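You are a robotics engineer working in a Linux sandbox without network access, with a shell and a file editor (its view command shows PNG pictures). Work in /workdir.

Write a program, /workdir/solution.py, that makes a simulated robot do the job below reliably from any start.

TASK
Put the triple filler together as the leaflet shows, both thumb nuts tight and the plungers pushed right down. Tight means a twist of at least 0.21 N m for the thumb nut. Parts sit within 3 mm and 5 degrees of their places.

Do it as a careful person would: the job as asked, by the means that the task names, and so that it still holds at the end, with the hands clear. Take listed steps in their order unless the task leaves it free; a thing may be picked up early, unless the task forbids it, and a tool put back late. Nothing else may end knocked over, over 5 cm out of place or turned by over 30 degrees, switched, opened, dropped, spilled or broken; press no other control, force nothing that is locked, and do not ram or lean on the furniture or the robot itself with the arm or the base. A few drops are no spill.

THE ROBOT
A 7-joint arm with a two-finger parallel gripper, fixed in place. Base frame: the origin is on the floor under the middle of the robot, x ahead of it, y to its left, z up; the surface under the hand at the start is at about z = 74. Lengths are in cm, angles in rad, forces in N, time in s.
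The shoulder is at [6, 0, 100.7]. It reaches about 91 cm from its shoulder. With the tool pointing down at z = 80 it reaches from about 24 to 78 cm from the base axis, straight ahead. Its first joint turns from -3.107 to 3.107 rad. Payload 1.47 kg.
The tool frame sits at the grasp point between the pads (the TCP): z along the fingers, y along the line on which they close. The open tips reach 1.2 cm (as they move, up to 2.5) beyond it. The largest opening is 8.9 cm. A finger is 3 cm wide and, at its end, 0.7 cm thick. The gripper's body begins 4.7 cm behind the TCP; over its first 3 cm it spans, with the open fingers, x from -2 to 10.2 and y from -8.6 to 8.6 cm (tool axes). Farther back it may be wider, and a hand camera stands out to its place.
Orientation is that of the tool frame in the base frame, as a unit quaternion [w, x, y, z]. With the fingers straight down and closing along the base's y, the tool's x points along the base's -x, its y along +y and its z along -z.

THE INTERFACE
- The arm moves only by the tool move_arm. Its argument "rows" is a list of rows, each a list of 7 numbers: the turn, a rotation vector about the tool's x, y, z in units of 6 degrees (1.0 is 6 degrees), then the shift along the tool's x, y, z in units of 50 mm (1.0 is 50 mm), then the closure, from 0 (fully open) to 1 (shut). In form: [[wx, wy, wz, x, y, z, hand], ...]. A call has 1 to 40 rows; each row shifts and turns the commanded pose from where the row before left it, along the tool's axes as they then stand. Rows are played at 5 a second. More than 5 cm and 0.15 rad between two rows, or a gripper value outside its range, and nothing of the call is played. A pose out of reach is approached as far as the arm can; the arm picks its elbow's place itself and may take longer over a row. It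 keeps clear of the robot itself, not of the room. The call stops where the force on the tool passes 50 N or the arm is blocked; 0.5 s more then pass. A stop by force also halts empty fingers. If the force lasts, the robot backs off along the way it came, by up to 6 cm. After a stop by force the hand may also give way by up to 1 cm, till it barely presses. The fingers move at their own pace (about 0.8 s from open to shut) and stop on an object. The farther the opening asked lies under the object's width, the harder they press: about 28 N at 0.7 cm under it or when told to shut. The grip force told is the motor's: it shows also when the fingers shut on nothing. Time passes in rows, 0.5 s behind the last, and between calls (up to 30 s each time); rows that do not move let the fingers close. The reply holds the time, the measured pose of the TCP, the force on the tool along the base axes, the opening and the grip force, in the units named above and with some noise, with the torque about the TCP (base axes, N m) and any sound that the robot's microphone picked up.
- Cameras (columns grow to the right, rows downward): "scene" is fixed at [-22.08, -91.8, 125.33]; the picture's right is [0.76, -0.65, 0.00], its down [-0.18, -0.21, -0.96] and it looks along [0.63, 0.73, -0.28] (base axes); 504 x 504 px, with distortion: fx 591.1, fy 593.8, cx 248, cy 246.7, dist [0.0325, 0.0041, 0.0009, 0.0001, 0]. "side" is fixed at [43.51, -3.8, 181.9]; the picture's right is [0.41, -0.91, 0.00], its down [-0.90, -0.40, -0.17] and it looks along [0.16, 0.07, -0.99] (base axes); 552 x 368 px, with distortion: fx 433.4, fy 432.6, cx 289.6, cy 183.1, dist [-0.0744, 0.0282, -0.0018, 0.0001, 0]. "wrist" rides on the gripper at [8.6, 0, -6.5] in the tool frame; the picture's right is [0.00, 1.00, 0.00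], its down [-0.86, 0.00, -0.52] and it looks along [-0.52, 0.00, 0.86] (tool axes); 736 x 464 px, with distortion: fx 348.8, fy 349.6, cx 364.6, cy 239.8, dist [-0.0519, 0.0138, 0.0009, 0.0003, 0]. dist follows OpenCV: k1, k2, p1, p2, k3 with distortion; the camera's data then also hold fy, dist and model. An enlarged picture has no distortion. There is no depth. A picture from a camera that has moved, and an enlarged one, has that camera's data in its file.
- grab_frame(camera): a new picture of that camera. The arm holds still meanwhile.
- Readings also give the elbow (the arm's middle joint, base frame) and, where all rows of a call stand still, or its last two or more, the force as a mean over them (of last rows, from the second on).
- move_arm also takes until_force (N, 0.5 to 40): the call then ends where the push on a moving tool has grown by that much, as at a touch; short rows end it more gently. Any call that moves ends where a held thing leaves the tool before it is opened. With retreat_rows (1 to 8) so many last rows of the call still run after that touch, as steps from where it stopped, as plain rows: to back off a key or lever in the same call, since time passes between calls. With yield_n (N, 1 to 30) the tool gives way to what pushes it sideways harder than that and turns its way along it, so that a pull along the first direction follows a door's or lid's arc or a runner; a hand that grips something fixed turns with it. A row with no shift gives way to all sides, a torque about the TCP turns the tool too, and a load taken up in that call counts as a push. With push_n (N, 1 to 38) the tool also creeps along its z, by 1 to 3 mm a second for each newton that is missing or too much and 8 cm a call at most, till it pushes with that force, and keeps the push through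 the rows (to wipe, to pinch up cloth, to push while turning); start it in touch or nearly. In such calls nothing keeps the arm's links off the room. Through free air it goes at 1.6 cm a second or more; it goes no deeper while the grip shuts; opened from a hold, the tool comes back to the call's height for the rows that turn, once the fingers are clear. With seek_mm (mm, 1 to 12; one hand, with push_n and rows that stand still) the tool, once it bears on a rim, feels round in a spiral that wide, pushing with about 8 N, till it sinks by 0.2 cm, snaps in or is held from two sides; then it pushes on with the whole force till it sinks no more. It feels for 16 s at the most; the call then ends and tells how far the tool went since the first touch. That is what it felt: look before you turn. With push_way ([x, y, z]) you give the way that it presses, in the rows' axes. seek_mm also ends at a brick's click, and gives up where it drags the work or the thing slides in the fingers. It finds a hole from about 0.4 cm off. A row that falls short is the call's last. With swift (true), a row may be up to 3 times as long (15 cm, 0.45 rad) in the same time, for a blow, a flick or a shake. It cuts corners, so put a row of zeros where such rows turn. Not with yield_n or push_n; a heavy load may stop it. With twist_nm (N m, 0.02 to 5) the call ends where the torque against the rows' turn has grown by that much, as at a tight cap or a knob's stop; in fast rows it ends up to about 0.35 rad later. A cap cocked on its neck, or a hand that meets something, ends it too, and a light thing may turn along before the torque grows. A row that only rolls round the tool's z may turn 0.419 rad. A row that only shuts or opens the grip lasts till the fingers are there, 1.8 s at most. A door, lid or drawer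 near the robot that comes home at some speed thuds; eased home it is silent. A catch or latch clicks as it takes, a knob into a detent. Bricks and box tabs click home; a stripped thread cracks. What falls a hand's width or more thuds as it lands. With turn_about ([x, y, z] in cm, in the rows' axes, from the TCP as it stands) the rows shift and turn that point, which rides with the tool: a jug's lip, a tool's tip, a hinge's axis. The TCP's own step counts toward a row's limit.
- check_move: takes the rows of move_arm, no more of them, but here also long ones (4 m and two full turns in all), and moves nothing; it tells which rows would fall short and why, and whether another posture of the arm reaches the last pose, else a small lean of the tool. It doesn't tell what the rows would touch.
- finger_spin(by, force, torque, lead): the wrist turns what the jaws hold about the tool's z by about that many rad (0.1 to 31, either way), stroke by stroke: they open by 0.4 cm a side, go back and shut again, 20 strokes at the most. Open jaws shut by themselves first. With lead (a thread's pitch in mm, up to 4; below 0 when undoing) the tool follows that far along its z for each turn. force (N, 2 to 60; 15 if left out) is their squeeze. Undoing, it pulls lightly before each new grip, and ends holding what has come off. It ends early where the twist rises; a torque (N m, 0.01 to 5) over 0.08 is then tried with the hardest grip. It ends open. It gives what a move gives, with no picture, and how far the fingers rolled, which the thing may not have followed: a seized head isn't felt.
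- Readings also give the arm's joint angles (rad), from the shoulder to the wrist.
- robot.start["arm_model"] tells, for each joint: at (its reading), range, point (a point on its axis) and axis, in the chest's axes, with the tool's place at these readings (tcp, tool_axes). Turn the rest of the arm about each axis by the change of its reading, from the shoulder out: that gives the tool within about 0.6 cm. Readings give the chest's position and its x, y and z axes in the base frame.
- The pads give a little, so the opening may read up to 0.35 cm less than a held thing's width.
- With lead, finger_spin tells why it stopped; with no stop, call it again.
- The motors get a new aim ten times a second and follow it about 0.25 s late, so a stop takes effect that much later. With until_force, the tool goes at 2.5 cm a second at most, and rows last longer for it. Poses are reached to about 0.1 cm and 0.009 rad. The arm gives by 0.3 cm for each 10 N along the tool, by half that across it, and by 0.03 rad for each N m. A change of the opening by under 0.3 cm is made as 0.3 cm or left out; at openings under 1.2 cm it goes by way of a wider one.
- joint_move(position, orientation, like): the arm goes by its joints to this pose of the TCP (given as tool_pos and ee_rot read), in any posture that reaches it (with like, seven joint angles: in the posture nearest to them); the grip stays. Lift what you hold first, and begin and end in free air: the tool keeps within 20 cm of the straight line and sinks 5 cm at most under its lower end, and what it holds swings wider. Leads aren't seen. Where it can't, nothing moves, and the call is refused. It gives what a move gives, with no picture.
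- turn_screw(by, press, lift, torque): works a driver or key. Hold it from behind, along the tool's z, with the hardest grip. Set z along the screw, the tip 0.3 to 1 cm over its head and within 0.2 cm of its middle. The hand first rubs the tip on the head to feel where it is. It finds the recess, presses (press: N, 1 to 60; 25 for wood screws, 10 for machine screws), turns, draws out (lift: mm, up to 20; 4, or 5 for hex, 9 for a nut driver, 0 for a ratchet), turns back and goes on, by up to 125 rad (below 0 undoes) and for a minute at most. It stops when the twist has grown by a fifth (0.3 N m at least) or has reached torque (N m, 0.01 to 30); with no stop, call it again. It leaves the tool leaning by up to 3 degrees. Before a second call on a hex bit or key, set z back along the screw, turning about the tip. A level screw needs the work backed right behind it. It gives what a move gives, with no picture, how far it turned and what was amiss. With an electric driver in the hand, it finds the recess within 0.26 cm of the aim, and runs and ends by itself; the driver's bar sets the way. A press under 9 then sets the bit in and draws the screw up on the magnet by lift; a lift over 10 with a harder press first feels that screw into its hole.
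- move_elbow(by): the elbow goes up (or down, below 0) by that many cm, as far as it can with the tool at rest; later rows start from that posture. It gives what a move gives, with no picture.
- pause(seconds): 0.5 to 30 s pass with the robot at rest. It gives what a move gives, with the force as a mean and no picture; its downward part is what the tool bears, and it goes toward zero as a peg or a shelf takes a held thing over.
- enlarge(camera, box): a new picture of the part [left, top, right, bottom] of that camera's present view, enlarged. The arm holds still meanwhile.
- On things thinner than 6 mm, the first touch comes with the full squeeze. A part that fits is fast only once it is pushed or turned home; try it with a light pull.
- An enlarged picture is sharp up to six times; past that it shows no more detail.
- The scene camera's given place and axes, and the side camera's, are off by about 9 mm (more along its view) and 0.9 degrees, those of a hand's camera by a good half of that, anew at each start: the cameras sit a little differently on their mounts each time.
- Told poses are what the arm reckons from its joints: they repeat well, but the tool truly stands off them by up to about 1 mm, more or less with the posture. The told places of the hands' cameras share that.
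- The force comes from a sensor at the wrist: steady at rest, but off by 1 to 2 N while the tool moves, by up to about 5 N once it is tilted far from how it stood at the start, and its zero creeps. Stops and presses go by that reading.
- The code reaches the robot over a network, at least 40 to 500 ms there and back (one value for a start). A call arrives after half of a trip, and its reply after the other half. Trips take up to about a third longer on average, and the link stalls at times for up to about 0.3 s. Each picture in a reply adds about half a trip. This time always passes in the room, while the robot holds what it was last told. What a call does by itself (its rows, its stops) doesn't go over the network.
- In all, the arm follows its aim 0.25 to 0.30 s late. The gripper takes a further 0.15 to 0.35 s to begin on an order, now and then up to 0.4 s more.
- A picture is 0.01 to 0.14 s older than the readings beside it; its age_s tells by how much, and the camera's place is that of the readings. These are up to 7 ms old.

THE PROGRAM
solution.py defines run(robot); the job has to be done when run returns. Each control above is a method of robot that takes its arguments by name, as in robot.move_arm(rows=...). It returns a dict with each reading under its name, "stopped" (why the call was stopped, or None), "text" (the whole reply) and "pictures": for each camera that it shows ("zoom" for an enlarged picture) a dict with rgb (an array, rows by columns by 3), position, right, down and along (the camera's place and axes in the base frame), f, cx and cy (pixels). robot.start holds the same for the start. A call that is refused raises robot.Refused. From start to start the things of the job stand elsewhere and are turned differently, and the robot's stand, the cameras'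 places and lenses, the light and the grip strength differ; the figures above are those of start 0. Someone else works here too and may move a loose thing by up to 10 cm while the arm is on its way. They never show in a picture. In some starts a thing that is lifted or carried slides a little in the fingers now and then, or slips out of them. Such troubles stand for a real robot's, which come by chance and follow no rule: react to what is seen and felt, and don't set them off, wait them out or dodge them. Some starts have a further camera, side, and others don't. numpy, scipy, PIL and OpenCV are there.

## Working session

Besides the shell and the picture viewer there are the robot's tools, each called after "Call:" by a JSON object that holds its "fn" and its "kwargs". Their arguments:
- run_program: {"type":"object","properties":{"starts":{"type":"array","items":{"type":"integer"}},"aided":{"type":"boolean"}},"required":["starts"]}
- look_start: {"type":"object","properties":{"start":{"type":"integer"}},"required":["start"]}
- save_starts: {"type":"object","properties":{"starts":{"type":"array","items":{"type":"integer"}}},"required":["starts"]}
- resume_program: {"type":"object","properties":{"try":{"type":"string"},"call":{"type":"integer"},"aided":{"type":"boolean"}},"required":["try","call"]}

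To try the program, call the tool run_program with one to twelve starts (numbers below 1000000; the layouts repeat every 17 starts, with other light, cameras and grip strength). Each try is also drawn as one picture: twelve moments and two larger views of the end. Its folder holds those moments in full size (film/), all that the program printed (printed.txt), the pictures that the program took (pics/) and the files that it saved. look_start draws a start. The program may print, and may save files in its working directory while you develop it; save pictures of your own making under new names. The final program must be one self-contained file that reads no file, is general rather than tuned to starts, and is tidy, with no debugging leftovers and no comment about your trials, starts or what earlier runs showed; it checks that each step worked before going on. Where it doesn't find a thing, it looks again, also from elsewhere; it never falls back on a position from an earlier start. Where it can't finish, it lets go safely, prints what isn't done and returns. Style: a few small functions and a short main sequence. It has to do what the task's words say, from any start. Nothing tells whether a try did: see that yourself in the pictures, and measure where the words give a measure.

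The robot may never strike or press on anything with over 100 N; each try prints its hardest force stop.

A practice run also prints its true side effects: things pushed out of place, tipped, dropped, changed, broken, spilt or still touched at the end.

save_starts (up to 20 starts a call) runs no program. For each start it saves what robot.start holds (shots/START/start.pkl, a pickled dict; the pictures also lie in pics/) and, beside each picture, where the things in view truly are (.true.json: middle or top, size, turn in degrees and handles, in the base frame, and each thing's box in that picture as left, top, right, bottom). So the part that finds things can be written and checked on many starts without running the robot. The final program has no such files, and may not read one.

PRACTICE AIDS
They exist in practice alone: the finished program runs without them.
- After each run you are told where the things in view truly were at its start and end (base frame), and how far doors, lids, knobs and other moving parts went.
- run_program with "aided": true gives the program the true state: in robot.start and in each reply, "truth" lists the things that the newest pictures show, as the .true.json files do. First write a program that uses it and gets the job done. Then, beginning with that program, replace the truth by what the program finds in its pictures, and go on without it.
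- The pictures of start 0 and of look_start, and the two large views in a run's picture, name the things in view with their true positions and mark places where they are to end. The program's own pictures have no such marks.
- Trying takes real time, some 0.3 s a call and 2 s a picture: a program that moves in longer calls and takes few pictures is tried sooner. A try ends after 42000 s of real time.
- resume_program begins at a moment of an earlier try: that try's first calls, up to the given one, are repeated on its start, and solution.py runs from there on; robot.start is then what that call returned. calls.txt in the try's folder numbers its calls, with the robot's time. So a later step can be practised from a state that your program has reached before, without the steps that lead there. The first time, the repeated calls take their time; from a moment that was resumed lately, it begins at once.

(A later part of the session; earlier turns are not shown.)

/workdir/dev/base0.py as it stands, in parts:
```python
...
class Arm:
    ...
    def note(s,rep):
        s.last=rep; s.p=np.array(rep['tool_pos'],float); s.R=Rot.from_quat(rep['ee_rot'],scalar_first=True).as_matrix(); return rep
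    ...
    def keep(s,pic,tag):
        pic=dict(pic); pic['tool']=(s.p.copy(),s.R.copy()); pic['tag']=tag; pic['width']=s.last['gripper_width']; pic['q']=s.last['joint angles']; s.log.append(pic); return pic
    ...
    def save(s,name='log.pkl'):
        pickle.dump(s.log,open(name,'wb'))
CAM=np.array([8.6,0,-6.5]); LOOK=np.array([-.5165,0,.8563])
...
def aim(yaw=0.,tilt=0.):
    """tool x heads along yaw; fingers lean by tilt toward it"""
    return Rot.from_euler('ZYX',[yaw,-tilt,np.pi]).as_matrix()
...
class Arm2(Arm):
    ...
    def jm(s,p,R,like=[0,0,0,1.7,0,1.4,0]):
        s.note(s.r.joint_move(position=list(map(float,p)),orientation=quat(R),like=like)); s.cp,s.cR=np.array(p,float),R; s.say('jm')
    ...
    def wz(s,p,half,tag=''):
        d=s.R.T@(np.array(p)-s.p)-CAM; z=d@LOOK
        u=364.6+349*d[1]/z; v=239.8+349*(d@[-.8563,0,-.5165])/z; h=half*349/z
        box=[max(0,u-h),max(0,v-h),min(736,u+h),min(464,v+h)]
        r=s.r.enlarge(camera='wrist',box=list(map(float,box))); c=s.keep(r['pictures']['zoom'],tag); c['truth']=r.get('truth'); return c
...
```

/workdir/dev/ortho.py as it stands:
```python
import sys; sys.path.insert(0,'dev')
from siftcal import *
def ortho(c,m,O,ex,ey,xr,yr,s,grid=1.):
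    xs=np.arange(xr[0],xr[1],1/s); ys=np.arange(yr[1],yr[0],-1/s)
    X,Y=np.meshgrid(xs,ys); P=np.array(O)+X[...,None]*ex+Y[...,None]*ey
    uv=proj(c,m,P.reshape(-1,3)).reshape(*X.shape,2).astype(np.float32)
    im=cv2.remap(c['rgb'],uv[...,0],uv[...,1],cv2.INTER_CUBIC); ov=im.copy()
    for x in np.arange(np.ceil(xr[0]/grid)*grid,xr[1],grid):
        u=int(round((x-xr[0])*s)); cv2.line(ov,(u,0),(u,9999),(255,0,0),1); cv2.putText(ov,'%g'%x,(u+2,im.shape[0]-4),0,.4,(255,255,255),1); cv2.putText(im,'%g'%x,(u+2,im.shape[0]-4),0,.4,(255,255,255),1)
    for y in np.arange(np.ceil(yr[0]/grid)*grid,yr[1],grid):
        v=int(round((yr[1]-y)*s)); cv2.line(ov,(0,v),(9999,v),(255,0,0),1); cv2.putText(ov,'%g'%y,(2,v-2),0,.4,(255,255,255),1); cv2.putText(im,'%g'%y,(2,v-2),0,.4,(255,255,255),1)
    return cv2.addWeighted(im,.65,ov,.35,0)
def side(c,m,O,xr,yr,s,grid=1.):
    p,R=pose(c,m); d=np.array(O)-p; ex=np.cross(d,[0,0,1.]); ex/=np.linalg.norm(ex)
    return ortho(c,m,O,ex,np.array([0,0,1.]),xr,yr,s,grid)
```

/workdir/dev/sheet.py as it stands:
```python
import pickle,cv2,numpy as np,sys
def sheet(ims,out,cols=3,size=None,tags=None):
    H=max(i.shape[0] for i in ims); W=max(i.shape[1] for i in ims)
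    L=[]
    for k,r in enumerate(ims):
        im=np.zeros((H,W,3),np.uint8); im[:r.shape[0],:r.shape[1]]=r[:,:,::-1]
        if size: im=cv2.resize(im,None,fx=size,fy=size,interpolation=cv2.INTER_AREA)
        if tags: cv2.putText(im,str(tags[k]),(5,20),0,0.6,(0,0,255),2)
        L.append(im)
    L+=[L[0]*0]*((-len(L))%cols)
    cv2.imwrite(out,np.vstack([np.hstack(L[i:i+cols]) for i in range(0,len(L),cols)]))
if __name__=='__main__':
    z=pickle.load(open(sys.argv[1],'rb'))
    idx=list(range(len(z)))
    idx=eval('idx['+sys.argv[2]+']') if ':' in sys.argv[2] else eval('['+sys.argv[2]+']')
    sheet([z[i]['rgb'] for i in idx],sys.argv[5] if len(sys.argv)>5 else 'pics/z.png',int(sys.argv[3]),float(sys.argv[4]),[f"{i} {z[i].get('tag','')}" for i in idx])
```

```bash
cd /workdir; grep -v "^go.*None \[\]" runs/005*/printed.txt | cut -c1-300; python3 dev/sheet.py runs/005*/log.pkl : 5 0.5
```

```text
jm 3.5 [4.9950e+01 1.0000e-02 1.0499e+02] F [0.1, -0.1, -0.5] T [0.02, 0.01, -0.01] w 8.88 0.0 None []
jaw 5.2 8.3 [53.31 16.73 97.03] F [0.0, 0.0, 0.0] T [0.01, -0.01, 0.0] w 5.21 0.0 None ['mean force: [-0.01, -0.1, 0.02]']
jaw 2.9 14.6 [53.28 16.75 78.78] F [0.0, 0.0, 0.3] T [0.0, 0.01, 0.01] w 3.6 17.0 None ['mean force: [-0.01, 0.14, 0.17]']
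   TRUE filler nozzle [53.3, 16.7, 97.3] -153.0 1 [95.2, 99.4]
go [0.09 0.   0.71] 25.5 [ 48.89 -11.4   82.06] F [0.1, 0.1, 0.4] T [-0.02, 0.03, 0.0] w 3.6 16.0 stopped in row 15: the force on the tool changed by as much as was asked; the commanded pose now lies on the row's line, as far along as the tool got ["stopped in row 15: the force on the tool changed b
jaw 4.6 26.7 [ 48.89 -11.4   82.06] F [0.2, 0.4, 0.0] T [-0.06, 0.02, 0.01] w 4.56 0.1 None ['mean force: [-0.03, 0.28, 0.01]']
   TRUE filler nozzle [48.9, -11.4, 79.0] -152.0 0 [77.0, 81.1]
go [-1.84 -0.88 -0.1 ] 31.8 [74.96  1.32 96.9 ] F [-0.1, 0.0, 0.1] T [0.01, -0.02, 0.0] w 4.56 0.0 None ['out of reach, approached as far as the arm can: row 8 (row 8: the arm is stretched; short by 2.1 cm and 0.0 rad)']
jaw 4.3 33.1 [74.94  1.32 96.99] F [0.0, 0.1, 0.1] T [-0.01, 0.0, 0.0] w 4.27 0.0 None ['mean force: [-0.05, 0.02, 0.14]']
jaw 2 39.1 [74.89  1.33 79.52] F [-0.3, -0.1, 0.1] T [0.03, -0.04, 0.01] w 1.97 0.1 None ['mean force: [-0.16, 0.03, -0.01]']
go [-1.99 -0.92 -2.45] 42.4 [74.81  1.28 97.55] F [-0.1, 0.4, -0.3] T [-0.07, -0.02, 0.01] w 1.97 0.0 None ['out of reach, approached as far as the arm can: row 5 (row 5: the arm is stretched; short by 2.4 cm and 0.0 rad)']
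   TRUE filler nozzle [76.8, 2.3, 76.0] -28.0 0 [74.0, 78.1]
go [-2.05 -0.91  1.45] 48.1 [ 51.85 -12.31  83.6 ] F [-0.3, 0.2, 0.0] T [-0.03, -0.04, 0.01] w 1.97 0.2 stopped in row 3: the force on the tool changed by as much as was asked; the commanded pose now lies on the row's line, as far along as the tool got ["stopped in row 3: the force on the tool chang
jaw 4.6 49.8 [ 51.84 -12.3   83.6 ] F [-0.1, 0.2, -0.1] T [-0.02, -0.02, 0.01] w 4.56 0.1 None ['mean force: [-0.13, 0.18, 0.07]']
   TRUE filler nozzle [48.9, -11.4, 79.0] -152.0 0 [77.0, 81.1]
jaw 5.2 54.9 [59.17 -0.71 97.02] F [0.1, 0.3, 0.1] T [-0.05, 0.0, 0.0] w 5.16 0.0 None ['mean force: [-0.13, 0.18, 0.07]']
jaw 2.9 61.1 [59.21 -0.63 78.79] F [0.0, 0.1, 0.0] T [-0.03, -0.01, 0.01] w 3.55 16.4 None ['mean force: [-0.11, 0.35, 0.06]']
   TRUE filler nozzle [59.1, -0.7, 97.3] 20.0 0 [95.3, 99.4]
go [-0.09 -0.07 -0.01] 66.0 [ 58.71 -11.47  99.99] F [-0.1, 0.1, 0.1] T [-0.02, -0.02, -0.01] w 2.88 0.1 stopped in row 3: the held thing left the tool; the commanded pose is now the measured one ['heard: thud', 'stopped in row 3: the held thing left the tool; the commanded pose is now the measured 
go [-0.11 -0.04  2.46] 70.0 [ 58.89 -11.44  83.81] F [0.2, 0.3, -0.3] T [-0.03, 0.04, -0.01] w 2.88 0.0 stopped in row 9: the force on the tool changed by as much as was asked; the commanded pose now lies on the row's line, as far along as the tool got ["stopped in row 9: the force on the tool chang
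jaw 4.6 71.4 [ 58.91 -11.44  83.82] F [-0.1, 0.2, -0.2] T [-0.03, -0.01, -0.01] w 4.56 0.1 None ['mean force: [0.1, 0.15, -0.05]']
   TRUE filler nozzle [59.4, -12.0, 80.5] 27.0 82 [77.9, 83.2]
go [-2.66  0.5   0.45] 76.0 [ 73.34 -14.3   97.45] F [-0.1, 0.2, -0.2] T [-0.03, -0.01, -0.01] w 4.56 0.0 None ['out of reach, approached as far as the arm can: row 5 (row 5: the arm is stretched; short by 2.7 cm and 0.07 rad)']
jaw 5.2 77.2 [ 73.33 -14.29  97.45] F [-0.3, 0.3, -0.1] T [-0.05, -0.05, -0.01] w 5.16 0.0 None ['mean force: [-0.28, 0.18, -0.18]']
jaw 2.9 84.5 [ 73.35 -14.25  79.96] F [-0.3, 0.5, -0.2] T [-0.07, -0.05, -0.01] w 2.88 0.2 None ['mean force: [-0.28, 0.21, -0.06]']
go [-2.72  0.49 -2.34] 87.8 [ 73.28 -14.31  97.66] F [-0.1, 0.3, -0.1] T [-0.04, -0.02, 0.0] w 2.88 0.0 None ['out of reach, approached as far as the arm can: row 5 (row 5: the arm is stretched; short by 2.8 cm and 0.0 rad)']
   TRUE filler barrel [76.2, -14.4, 77.0] 142.0 0 [74.0, 80.0]
go [-2.91 -1.28  2.35] 92.0 [ 45.89 -12.68  90.55] F [-1.2, 0.3, 4.0] T [-0.01, 0.09, 0.02] w 2.88 0.1 stopped in row 3: the force on the tool passed its limit at 66 N (the readings are from after the stop); the commanded pose is now the measured one ['stops so far: 1, the hardest at 66 N', 'stopped
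go [ 0.07  0.03 -0.07] 93.2 [ 48.87 -11.37  87.13] F [0.1, 0.3, -0.2] T [-0.04, 0.0, -0.01] w 2.88 0.2 None ['stops so far: 1, the hardest at 66 N']
go [ 0.03  0.08 -0.16] 95.4 [ 48.83 -11.32  84.74] F [-0.5, 0.4, 0.0] T [-0.05, -0.08, -0.01] w 2.88 0.1 None ['stops so far: 1, the hardest at 66 N']
   TRUE filler barrel [43.7, -32.2, 77.0] -112.0 0 [74.0, 80.0]
push {'push_n': 15} 96.8 [ 48.8  -11.29  82.97] F [-0.2, 0.3, -0.1] T [-0.04, -0.04, -0.01] w 2.88 0.0 None ['mean force: [0.23, 0.2, 0.11]', 'stops so far: 1, the hardest at 66 N']
jaw 5 98.3 [ 48.81 -11.28  82.98] F [-0.1, 0.1, 0.2] T [-0.02, -0.03, -0.01] w 4.97 0.1 None ['mean force: [-0.24, 0.06, 0.03]', 'stops so far: 1, the hardest at 66 N']
go [-0.03 -0.03  0.05] 99.3 [ 48.77 -11.32  88.02] F [-0.4, 0.1, 0.1] T [-0.01, -0.05, -0.01] w 4.97 0.0 None ['stops so far: 1, the hardest at 66 N']
go [-0.03 -0.03  0.04] 100.8 [ 48.77 -11.32  97.01] F [-0.2, 0.2, -0.4] T [-0.03, -0.03, 0.0] w 4.97 0.0 None ['stops so far: 1, the hardest at 66 N']
   TRUE filler barrel [43.7, -32.2, 77.0] -112.0 0 [74.0, 80.0]
go [ 0.02 -0.03  0.05] 104.0 [ 60.62 -37.43  97.05] F [0.0, 0.3, 0.5] T [-0.04, -0.01, 0.0] w 4.97 0.0 None ['stops so far: 1, the hardest at 66 N']
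jaw 5.2 106.1 [ 60.62 -37.43  97.05] F [-0.2, 0.3, 0.1] T [-0.04, -0.04, -0.01] w 5.28 0.1 None ['mean force: [-0.18, 0.2, 0.27]', 'stops so far: 1, the hardest at 66 N']
go [ 0.06 -0.05  0.13] 107.5 [ 60.66 -37.45  84.63] F [-0.1, -0.1, 0.4] T [0.0, -0.04, 0.0] w 5.28 0.2 None ['stops so far: 1, the hardest at 66 N']
go [ 0.04  0.02 -0.01] 110.4 [ 60.64 -37.38  79.49] F [-0.1, -0.1, 0.1] T [0.01, -0.02, 0.0] w 5.28 0.1 None ['stops so far: 1, the hardest at 66 N']
jaw 2.9 112.5 [ 60.64 -37.42  79.59] F [-0.4, 0.0, 2.3] T [0.01, -0.06, -0.01] w 3.55 16.8 None ['mean force: [-0.34, 0.16, 1.03]', 'stops so far: 1, the hardest at 66 N']
go [ 0.02  0.04 -0.01] 113.7 [ 60.62 -37.36  82.49] F [0.0, 0.2, -0.4] T [-0.04, 0.0, 0.0] w 3.55 17.3 None ['stops so far: 1, the hardest at 66 N']
go [ 0.08 -0.02 -0.11] 116.3 [ 60.68 -37.42  99.89] F [-0.4, 0.0, -0.4] T [0.0, -0.07, -0.01] w 3.55 16.4 None ['stops so far: 1, the hardest at 66 N']
   TRUE filler barrel [60.6, -37.4, 97.3] 59.0 0 [94.3, 100.3]
go [-0.03 -0.11 -0.01] 119.4 [ 53.77 -11.51  99.99] F [-0.1, 0.2, -0.1] T [-0.04, -0.03, 0.0] w 3.55 17.0 None ['stops so far: 1, the hardest at 66 N']
go [ 0.   -0.12  0.14] 121.4 [ 53.8  -11.52  88.34] F [-0.4, 0.2, -0.4] T [-0.04, -0.06, -0.01] w 3.55 16.0 None ['stops so far: 1, the hardest at 66 N']
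go [ 0.07 -0.09  0.03] 123.2 [ 53.97 -11.49  87.23] F [-0.5, -0.2, -0.1] T [0.03, -0.07, -0.01] w 3.55 16.8 None ['stops so far: 1, the hardest at 66 N']
go [ 0.09 -0.11  0.27] 125.5 [ 53.99 -11.51  85.17] F [-1.4, 0.3, 4.3] T [0.0, 0.03, 0.0] w 3.55 16.2 None ['stops so far: 1, the hardest at 66 N']
   TRUE filler barrel [53.9, -11.5, 82.6] 59.0 0 [79.6, 85.6]
push {'push_n': 15} 126.9 [ 54.07 -11.53  85.16] F [-4.7, 0.9, 14.8] T [0.05, 0.03, 0.02] w 3.55 16.4 None ['mean force: [-3.83, 0.78, 12.25]', 'stops so far: 1, the hardest at 66 N']
jaw 5 128.6 [ 54.04 -11.52  85.16] F [-0.3, 0.2, -0.1] T [-0.02, -0.05, 0.0] w 4.97 0.1 None ['mean force: [-0.22, 0.1, 0.16]', 'stops so far: 1, the hardest at 66 N']
go [-0.13  0.05 -0.88] 129.7 [ 53.94 -11.48  89.28] F [-0.2, -0.1, -0.3] T [0.02, -0.04, 0.0] w 4.97 0.1 None ['stops so far: 1, the hardest at 66 N']
go [-0.12  0.04 -0.87] 131.1 [ 53.95 -11.49  98.29] F [0.0, 0.3, -0.2] T [-0.03, 0.0, -0.02] w 4.97 0.1 None ['stops so far: 1, the hardest at 66 N']
   TRUE filler barrel [54.0, -11.5, 82.6] 59.0 0 [79.6, 85.6]
go [-0.11  0.09 -0.85] 133.1 [ 43.59 -32.11  96.15] F [-0.2, 0.1, 0.0] T [-0.02, -0.03, -0.01] w 4.97 0.1 None ['stops so far: 1, the hardest at 66 N']
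jaw 5.2 134.5 [ 43.56 -32.09  96.18] F [-0.2, 0.0, 0.2] T [0.0, -0.02, -0.01] w 5.28 0.0 None ['mean force: [-0.13, -0.07, 0.08]', 'stops so far: 1, the hardest at 66 N']
go [-0.24  0.12 -0.8 ] 136.0 [ 43.46 -32.08  83.7 ] F [-0.5, 0.2, 0.0] T [-0.02, -0.09, -0.01] w 5.28 0.1 None ['stops so far: 1, the hardest at 66 N']
go [-0.22  0.13 -0.84] 138.8 [ 43.48 -32.07  78.66] F [-0.3, 0.1, 0.4] T [-0.01, -0.05, 0.0] w 5.28 0.2 None ['stops so far: 1, the hardest at 66 N']
jaw 2.9 140.7 [ 43.48 -32.07  78.66] F [-0.3, 0.4, 0.3] T [-0.04, -0.05, 0.0] w 3.6 19.6 None ['mean force: [-0.32, 0.21, 0.12]', 'stops so far: 1, the hardest at 66 N']
go [-0.23  0.14 -0.77] 142.0 [ 43.47 -32.06  81.73] F [-0.3, 0.1, -0.4] T [-0.01, -0.03, 0.0] w 3.6 19.2 None ['stops so far: 1, the hardest at 66 N']
go [-0.16  0.12 -0.78] 143.8 [ 43.54 -32.08  99.22] F [0.0, 0.2, -0.3] T [-0.03, -0.02, -0.01] w 3.6 19.4 None ['stops so far: 1, the hardest at 66 N']
   TRUE filler barrel [43.7, -32.1, 97.6] -112.0 0 [94.6, 100.6]
go [-0.07  0.11 -0.89] 146.1 [ 58.73 -11.29  99.11] F [-0.3, 0.1, -0.1] T [-0.01, -0.06, -0.01] w 3.55 18.9 None ['stops so far: 1, the hardest at 66 N']
go [-0.12  0.06 -0.94] 147.5 [ 58.68 -11.34  87.26] F [-0.2, 0.1, -0.3] T [-0.02, -0.03, -0.01] w 3.55 18.8 None ['stops so far: 1, the hardest at 66 N']
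go [-0.15  0.02 -0.83] 148.5 [ 58.85 -11.38  86.37] F [-0.7, -1.6, 1.2] T [-0.04, 0.01, 0.01] w 3.55 18.5 None ['stops so far: 1, the hardest at 66 N']
go [-0.06  0.04  1.38] 149.8 [ 58.94 -11.36  86.28] F [-1.1, -0.4, 0.8] T [-0.03, -0.04, 0.0] w 3.55 18.8 stopped in row 3: the force on the tool changed by as much as was asked; the commanded pose now lies on the row's line, as far along as the tool got ['stops so far: 1, the hardest at 66 N', "sto
   TRUE filler barrel [59.2, -11.4, 84.6] -106.0 3 [81.5, 87.7]
push {'push_n': 15} 151.3 [ 59.14 -11.42  86.07] F [-1.2, -0.6, 11.1] T [-0.04, -0.09, -0.02] w 3.55 17.0 None ['mean force: [-1.75, -0.24, 9.19]', 'stops so far: 1, the hardest at 66 N']
jaw 5 153.1 [ 59.2  -11.42  86.09] F [-0.6, 0.0, -0.1] T [0.0, -0.09, -0.01] w 4.99 0.0 None ['mean force: [-0.47, -0.16, 0.14]', 'stops so far: 1, the hardest at 66 N']
go [-0.28  0.06 -0.83] 154.2 [ 58.86 -11.36  90.24] F [-0.2, -0.1, -0.3] T [0.03, -0.03, -0.01] w 4.99 0.1 None ['stops so far: 1, the hardest at 66 N']
go [-0.13  0.03 -0.86] 155.6 [ 59.01 -11.39  99.21] F [-0.2, -0.1, -0.2] T [0.03, -0.04, -0.01] w 4.97 0.1 None ['stops so far: 1, the hardest at 66 N']
   TRUE filler barrel [59.5, -11.4, 84.5] -103.0 7 [81.2, 87.8]
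go [-0.79  1.49 -0.92] 159.2 [ 69.55 -34.16  96.08] F [-0.5, 0.5, 0.4] T [-0.06, -0.07, 0.02] w 4.99 0.1 None ['out of reach, approached as far as the arm can: row 13 (row 13: the arm is stretched; short by 1.6 cm and 0.105 rad)', 'stops so far: 1, the hardest at 66 N']
jaw 6 160.5 [ 69.53 -34.16  96.11] F [-0.3, 0.1, 0.3] T [0.01, -0.05, 0.01] w 5.95 0.0 None ['mean force: [-0.23, 0.13, 0.11]', 'stops so far: 1, the hardest at 66 N']
go [-1.24  1.79 -0.96] 162.2 [ 69.1  -33.86  81.09] F [-0.4, 0.0, -0.3] T [0.0, -0.06, 0.02] w 5.95 0.1 None ['stops so far: 1, the hardest at 66 N']
go [-1.1   1.79  1.53] 164.6 [ 69.24 -33.86  78.58] F [-0.9, 0.2, 1.6] T [0.02, -0.08, 0.01] w 6.0 0.0 stopped in row 4: the force on the tool changed by as much as was asked; the commanded pose now lies on the row's line, as far along as the tool got ['stops so far: 1, the hardest at 66 N', "stoppe
jaw 3.7 165.9 [ 69.24 -33.85  78.95] F [0.0, 0.6, 3.7] T [0.0, -0.15, 0.02] w 3.72 1.2 None ['mean force: [-0.31, 0.43, 3.0]', 'stops so far: 1, the hardest at 66 N']
go [-0.08  0.03 -0.02] 167.1 [ 69.16 -33.83  81.56] F [-0.2, 0.2, -0.1] T [-0.03, -0.03, 0.0] w 3.67 0.0 None ['stops so far: 1, the hardest at 66 N']
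go [-0.56  0.63 -5.84] 168.8 [ 69.78 -35.02  94.16] F [-0.2, -0.1, 0.0] T [0.02, -0.03, 0.0] w 3.67 0.0 None ['out of reach, approached as far as the arm can: row 4 (row 4: the arm is stretched; short by 2.2 cm and 0.0 rad)', 'stops so far: 1, the hardest at 66 N']
   TRUE clamp plate [69.5, -36.2, 75.9] -92.0 0 [75.6, 76.2]
go [-0.63  0.67 -5.92] 172.1 [ 52.82 -10.73  94.08] F [-0.4, 0.4, -0.1] T [-0.04, -0.06, -0.02] w 3.67 0.0 None ['stops so far: 1, the hardest at 66 N']
go [ 0.26 -0.04 -3.66] 173.3 [ 53.71 -11.44  86.99] F [1.0, -5.2, 30.1] T [-0.02, -0.05, 0.13] w 4.85 24.3 None ['stops so far: 1, the hardest at 66 N']
   TRUE clamp plate [69.5, -36.2, 75.9] -92.0 0 [75.6, 76.2]
go [-0.03  0.16 -0.58] 174.7 [ 53.42 -11.24  86.37] F [-1.1, 0.3, 3.0] T [0.0, -0.02, -0.02] w 3.96 0.2 stopped in row 1: the force on the tool changed by as much as was asked; the commanded pose now lies on the row's line, as far along as the tool got ['stops so far: 1, the hardest at 66 N', "stopp
```

View /workdir/pics/z.png

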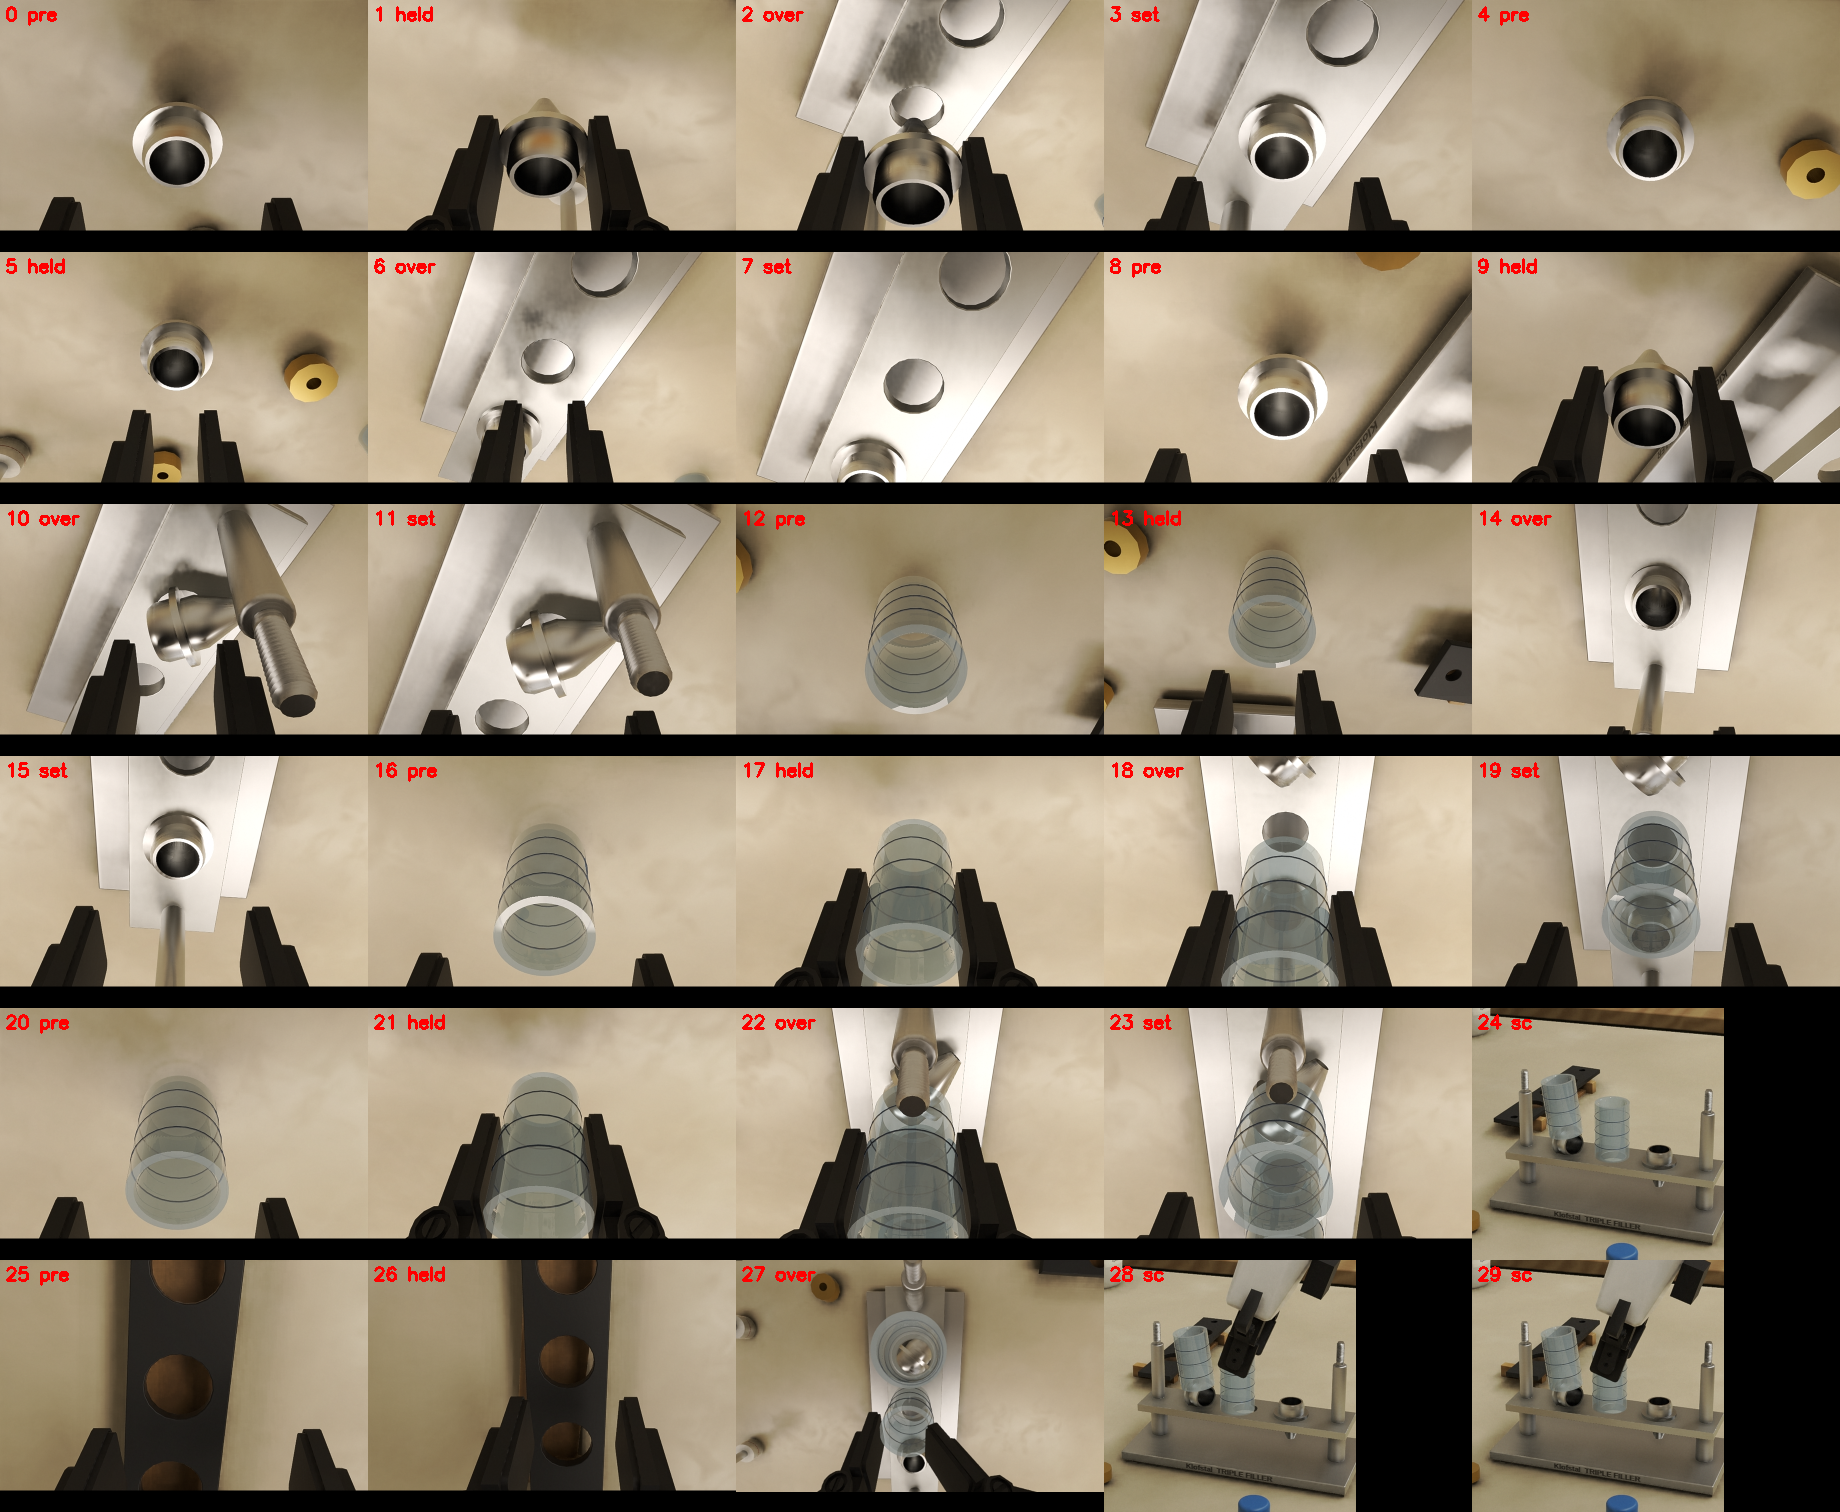

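```bash
cd /workdir && python3 - <<'EOF'
import sys; sys.path.insert(0,'dev')
from ortho import *; from sheet import sheet
z=pickle.load(open('runs/005_start15/log.pkl','rb'))
seen=set()
for c in z:
    for t in c.get('truth') or []:
        if t['name'] not in seen: seen.add(t['name']); print(t)
z=pickle.load(open('runs/003_start6/log.pkl','rb')); m=np.load('dev/m6.npy')
ims=[]
for i,ax in ((0,1),(6,1),(10,0)):
    p,R=z[i]['tool']; ims.append(ortho(z[i],np.zeros(6),p,R[:,ax],-R[:,2],(-12,12),(-5,19),36))
a=np.radians(-79); ex=np.array([np.cos(a),np.sin(a),0]); ey=np.cross([0,0,1.],ex)
ims.append(np.vstack([ortho(z[40],m,[68.5,-28.1,76.2],ex,ey,(-12,0),(-3,3),72,.5),ortho(z[40],m,[68.5,-28.1,76.2],ex,ey,(0,12),(-3,3),72,.5)]))
sheet(ims,'pics/z.png',2)
a=np.radians(-108); ex=np.array([np.cos(a),np.sin(a),0]); ey=np.cross([0,0,1.],ex)
sheet([ortho(z[19],m,[67.8,29.6,77.4],ex,ey,(-11,11),(-12,5),36),ortho(z[32],m,[76.4,8.3,75.5],ex,ey,(-2,2),(-2,2),150,.2)],'pics/z2.png',2)
EOF
```

```text
{'name': 'filler stand', 'centre': [53.8, -11.4, 81.1], 'size': [24.0, 11.0, 14.1], 'yaw': 180.0, 'tilt': 0, 'foot_top_z': [74.0, 88.1]}
{'name': 'filler nozzle', 'centre': [53.3, 16.7, 76.0], 'size': [3.6, 3.6, 4.1], 'yaw': -153.0, 'tilt': 0, 'foot_top_z': [74.0, 78.1]}
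{'name': 'filler barrel', 'centre': [76.0, -14.8, 77.0], 'size': [3.6, 3.6, 6.0], 'yaw': 145.0, 'tilt': 0, 'foot_top_z': [74.0, 80.0]}
{'name': 'filler plunger', 'centre': [70.6, 31.4, 78.8], 'size': [2.7, 2.7, 8.4], 'yaw': -91.0, 'tilt': 0, 'foot_top_z': [74.6, 83.0]}
{'name': 'clamp plate', 'centre': [70.3, -36.0, 75.9], 'size': [22.4, 4.4, 0.6], 'yaw': -97.0, 'tilt': 0, 'foot_top_z': [75.6, 76.2]}
{'name': 'thumb nut', 'centre': [66.4, -1.4, 74.7], 'size': [2.8, 2.8, 1.5], 'yaw': 80.0, 'tilt': 0, 'foot_top_z': [74.0, 75.5]}
{'name': 'filler rack', 'centre': [67.0, 25.5, 75.7], 'size': [18.0, 13.0, 3.4], 'yaw': -91.0, 'tilt': 0, 'foot_top_z': [74.0, 77.4]}
{'name': 'plate rest', 'centre': [70.3, -36.0, 74.8], 'size': [16.2, 6.0, 1.6], 'yaw': -97.0, 'tilt': 0, 'foot_top_z': [74.0, 75.6]}
{'name': 'leaflet', 'centre': [95.1, -4.3, 87.3], 'size': [42.0, 19.3, 26.5], 'yaw': -89.0, 'tilt': 0, 'foot_top_z': [74.0, 100.5]}
{'name': 'custard powder tub', 'centre': [97.5, -65.0, 79.5], 'size': [11.4, 11.1, 11.0], 'yaw': -90.0, 'tilt': 0, 'foot_top_z': [74.0, 85.0]}
```

View /workdir/pics/z.png

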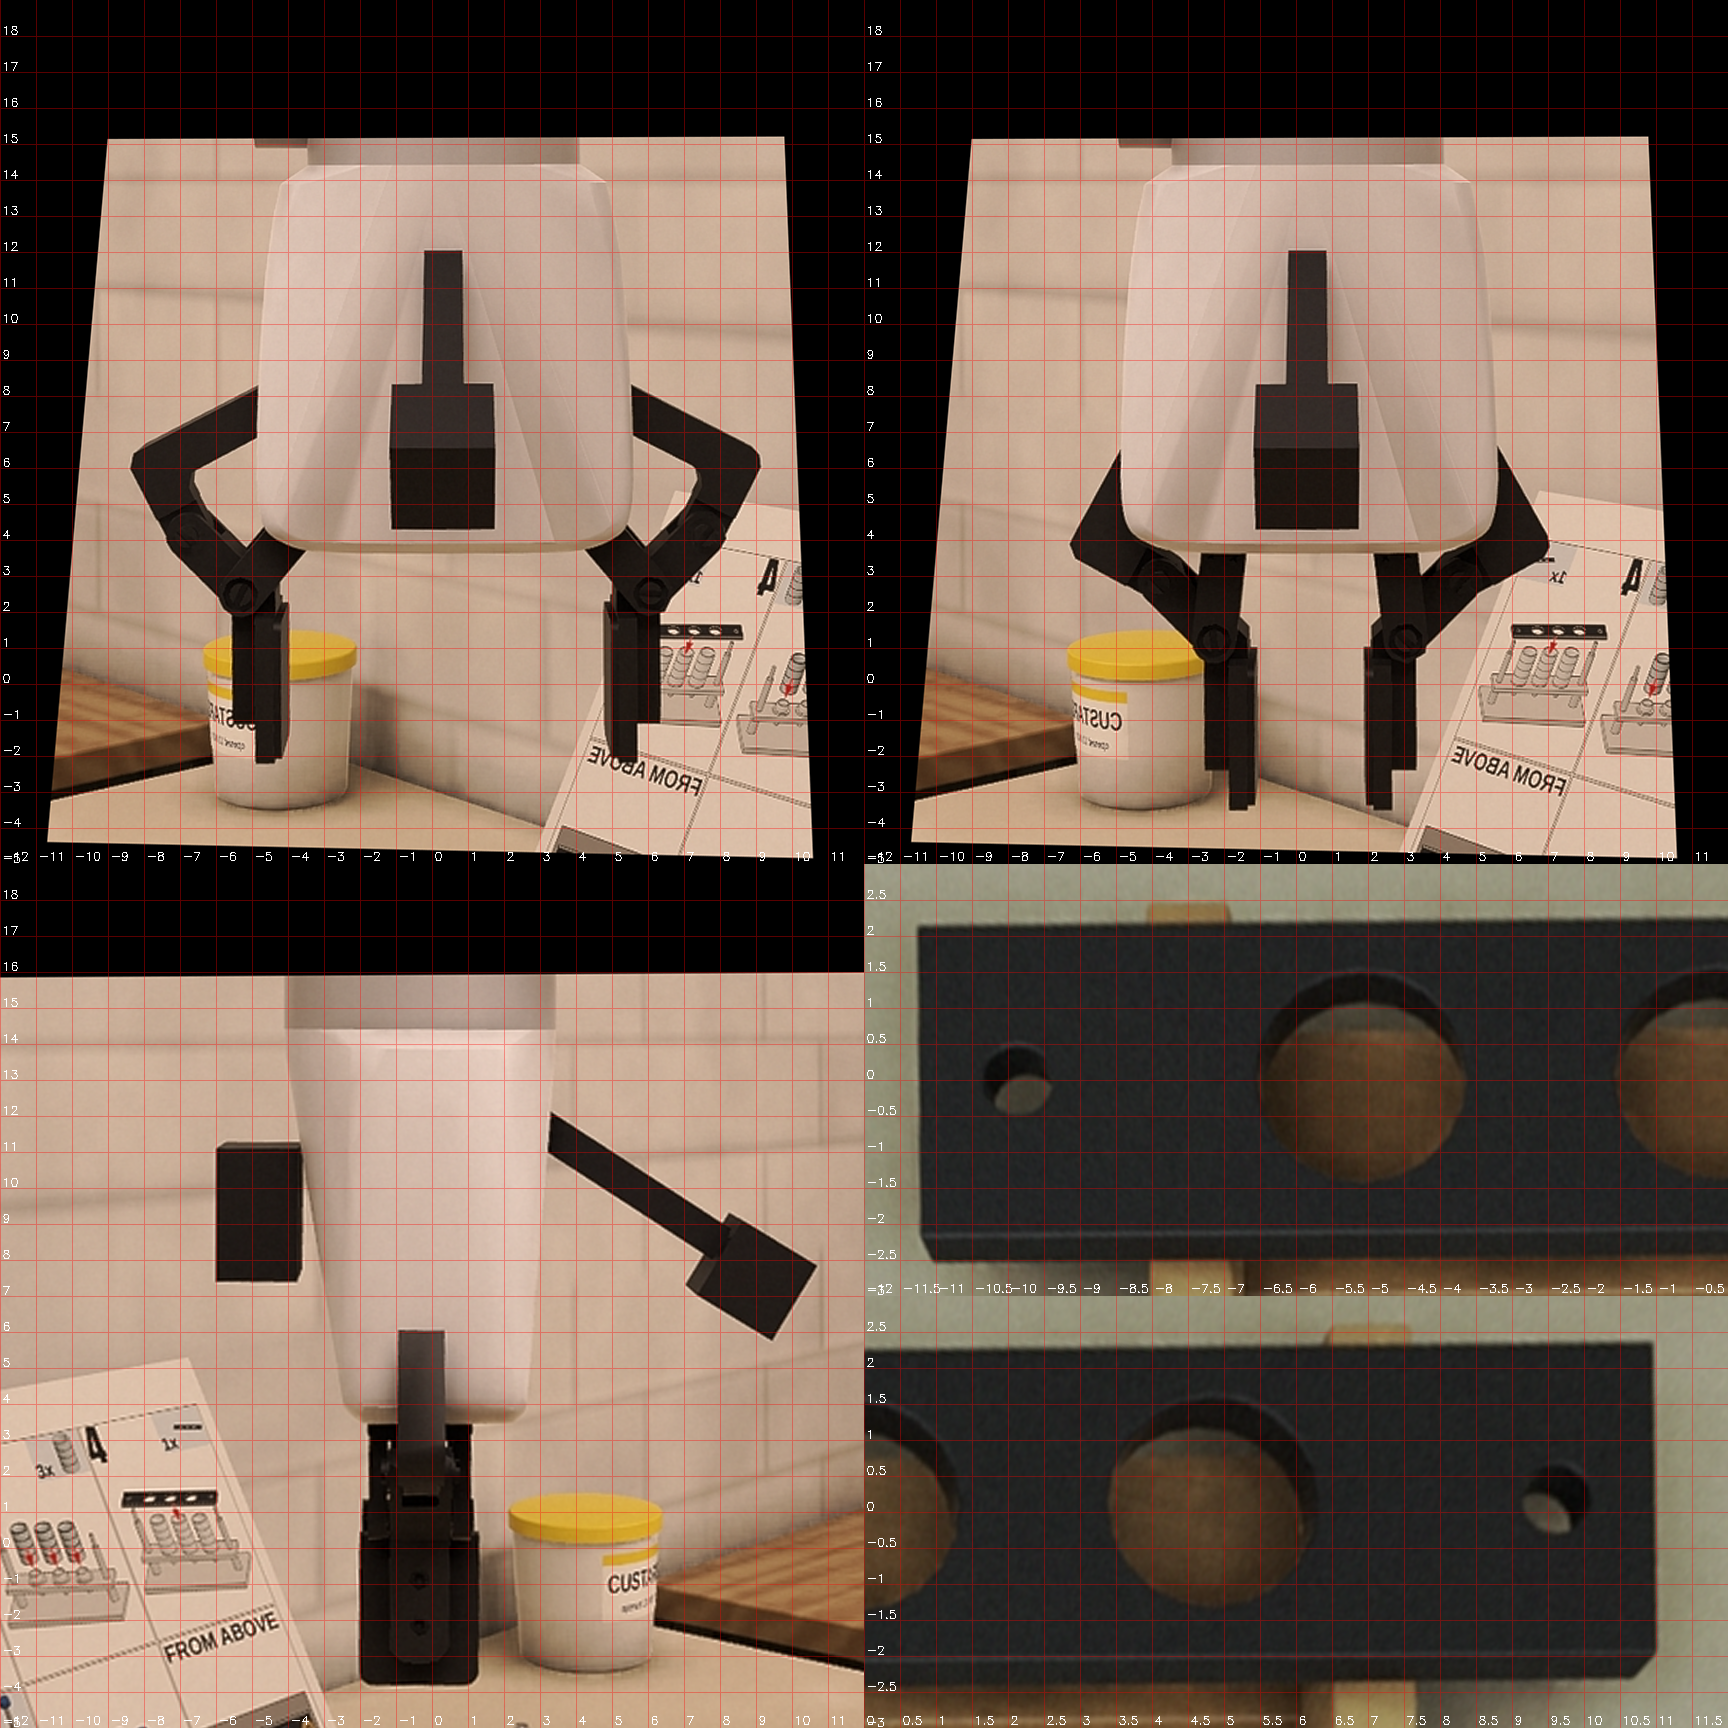

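View /workdir/pics/z2.png

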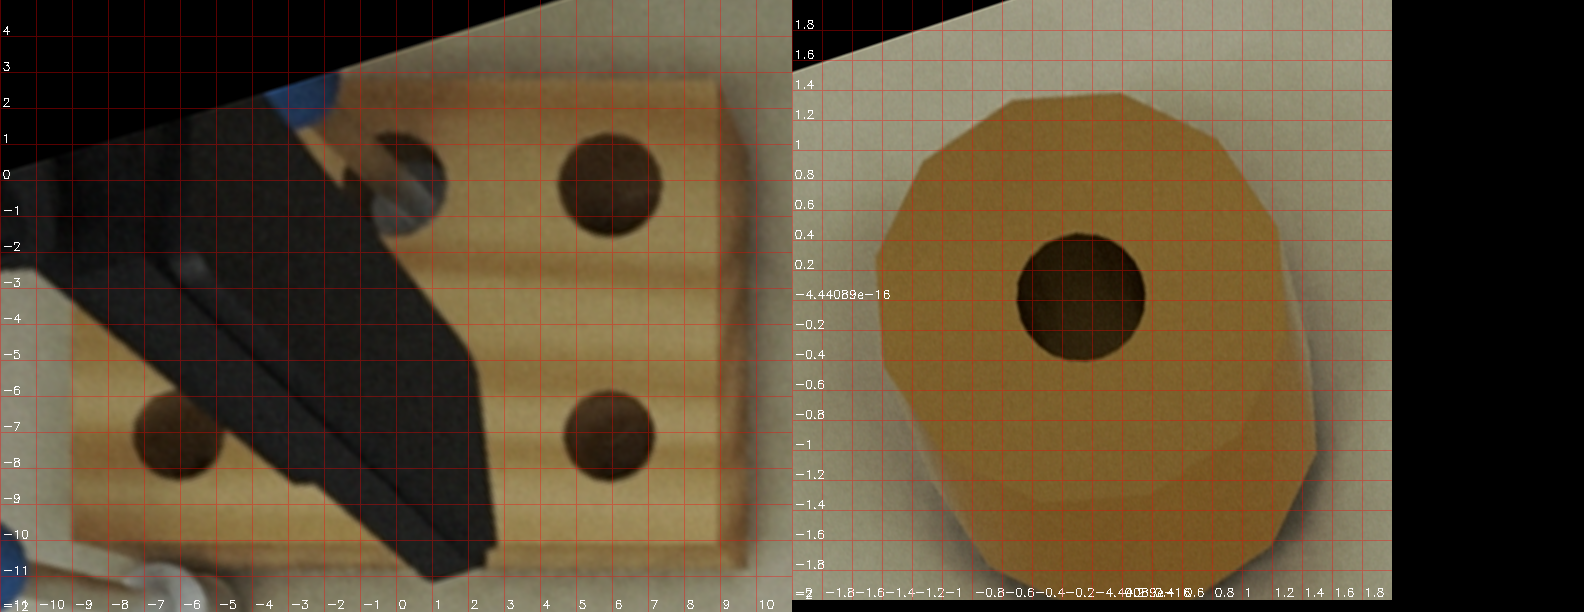

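```bash
cd /workdir && ls . dev runs && cat dev/base0.py - > solution.py <<'EOF'
def run(robot):
    a=Arm2(robot); A=np.array
    T={}
    def full(tag):
        a.note(robot.pause(seconds=.5))
        r=robot.enlarge(camera='wrist',box=[0,0,736,464]); c=a.keep(r['pictures']['zoom'],tag); c['truth']=r['truth']
        for t in r['truth']: T[t['name']]=t
    def eye(e,yaw,tilt):
        R=aim(yaw,tilt); p=A(e)-R@CAM
        az=np.arctan2(p[1],p[0]-6)
        a.jm(p,R,[float(az),0,0,1.7,0,1.2,float(az-yaw)])
    for e in ([60,28,118],[64,0,118],[60,-28,118]):
        eye(e,0,.6); full('survey')
    S=A(T['filler stand']['centre'][:2]+[79])
    az=np.arctan2(S[1],S[0]-6)
    for yaw,tilt,d in ((0,.55,30),(-1.5,0,30),(1.5,0,30),(0,-.1,30)):
        R=aim(az+yaw,tilt); eye(S-d*R@LOOK,az+yaw,tilt); a.note(robot.pause(seconds=.5)); a.wz(S,11,'stand')
    a.save()
EOF
```

```text
.:
dev
pics
runs
shots
solution.py
start0

dev:
base0.py
m6.npy
ortho.py
sheet.py
siftcal.py

runs:
002_start6
003_start6
004_start15
005_start15
```

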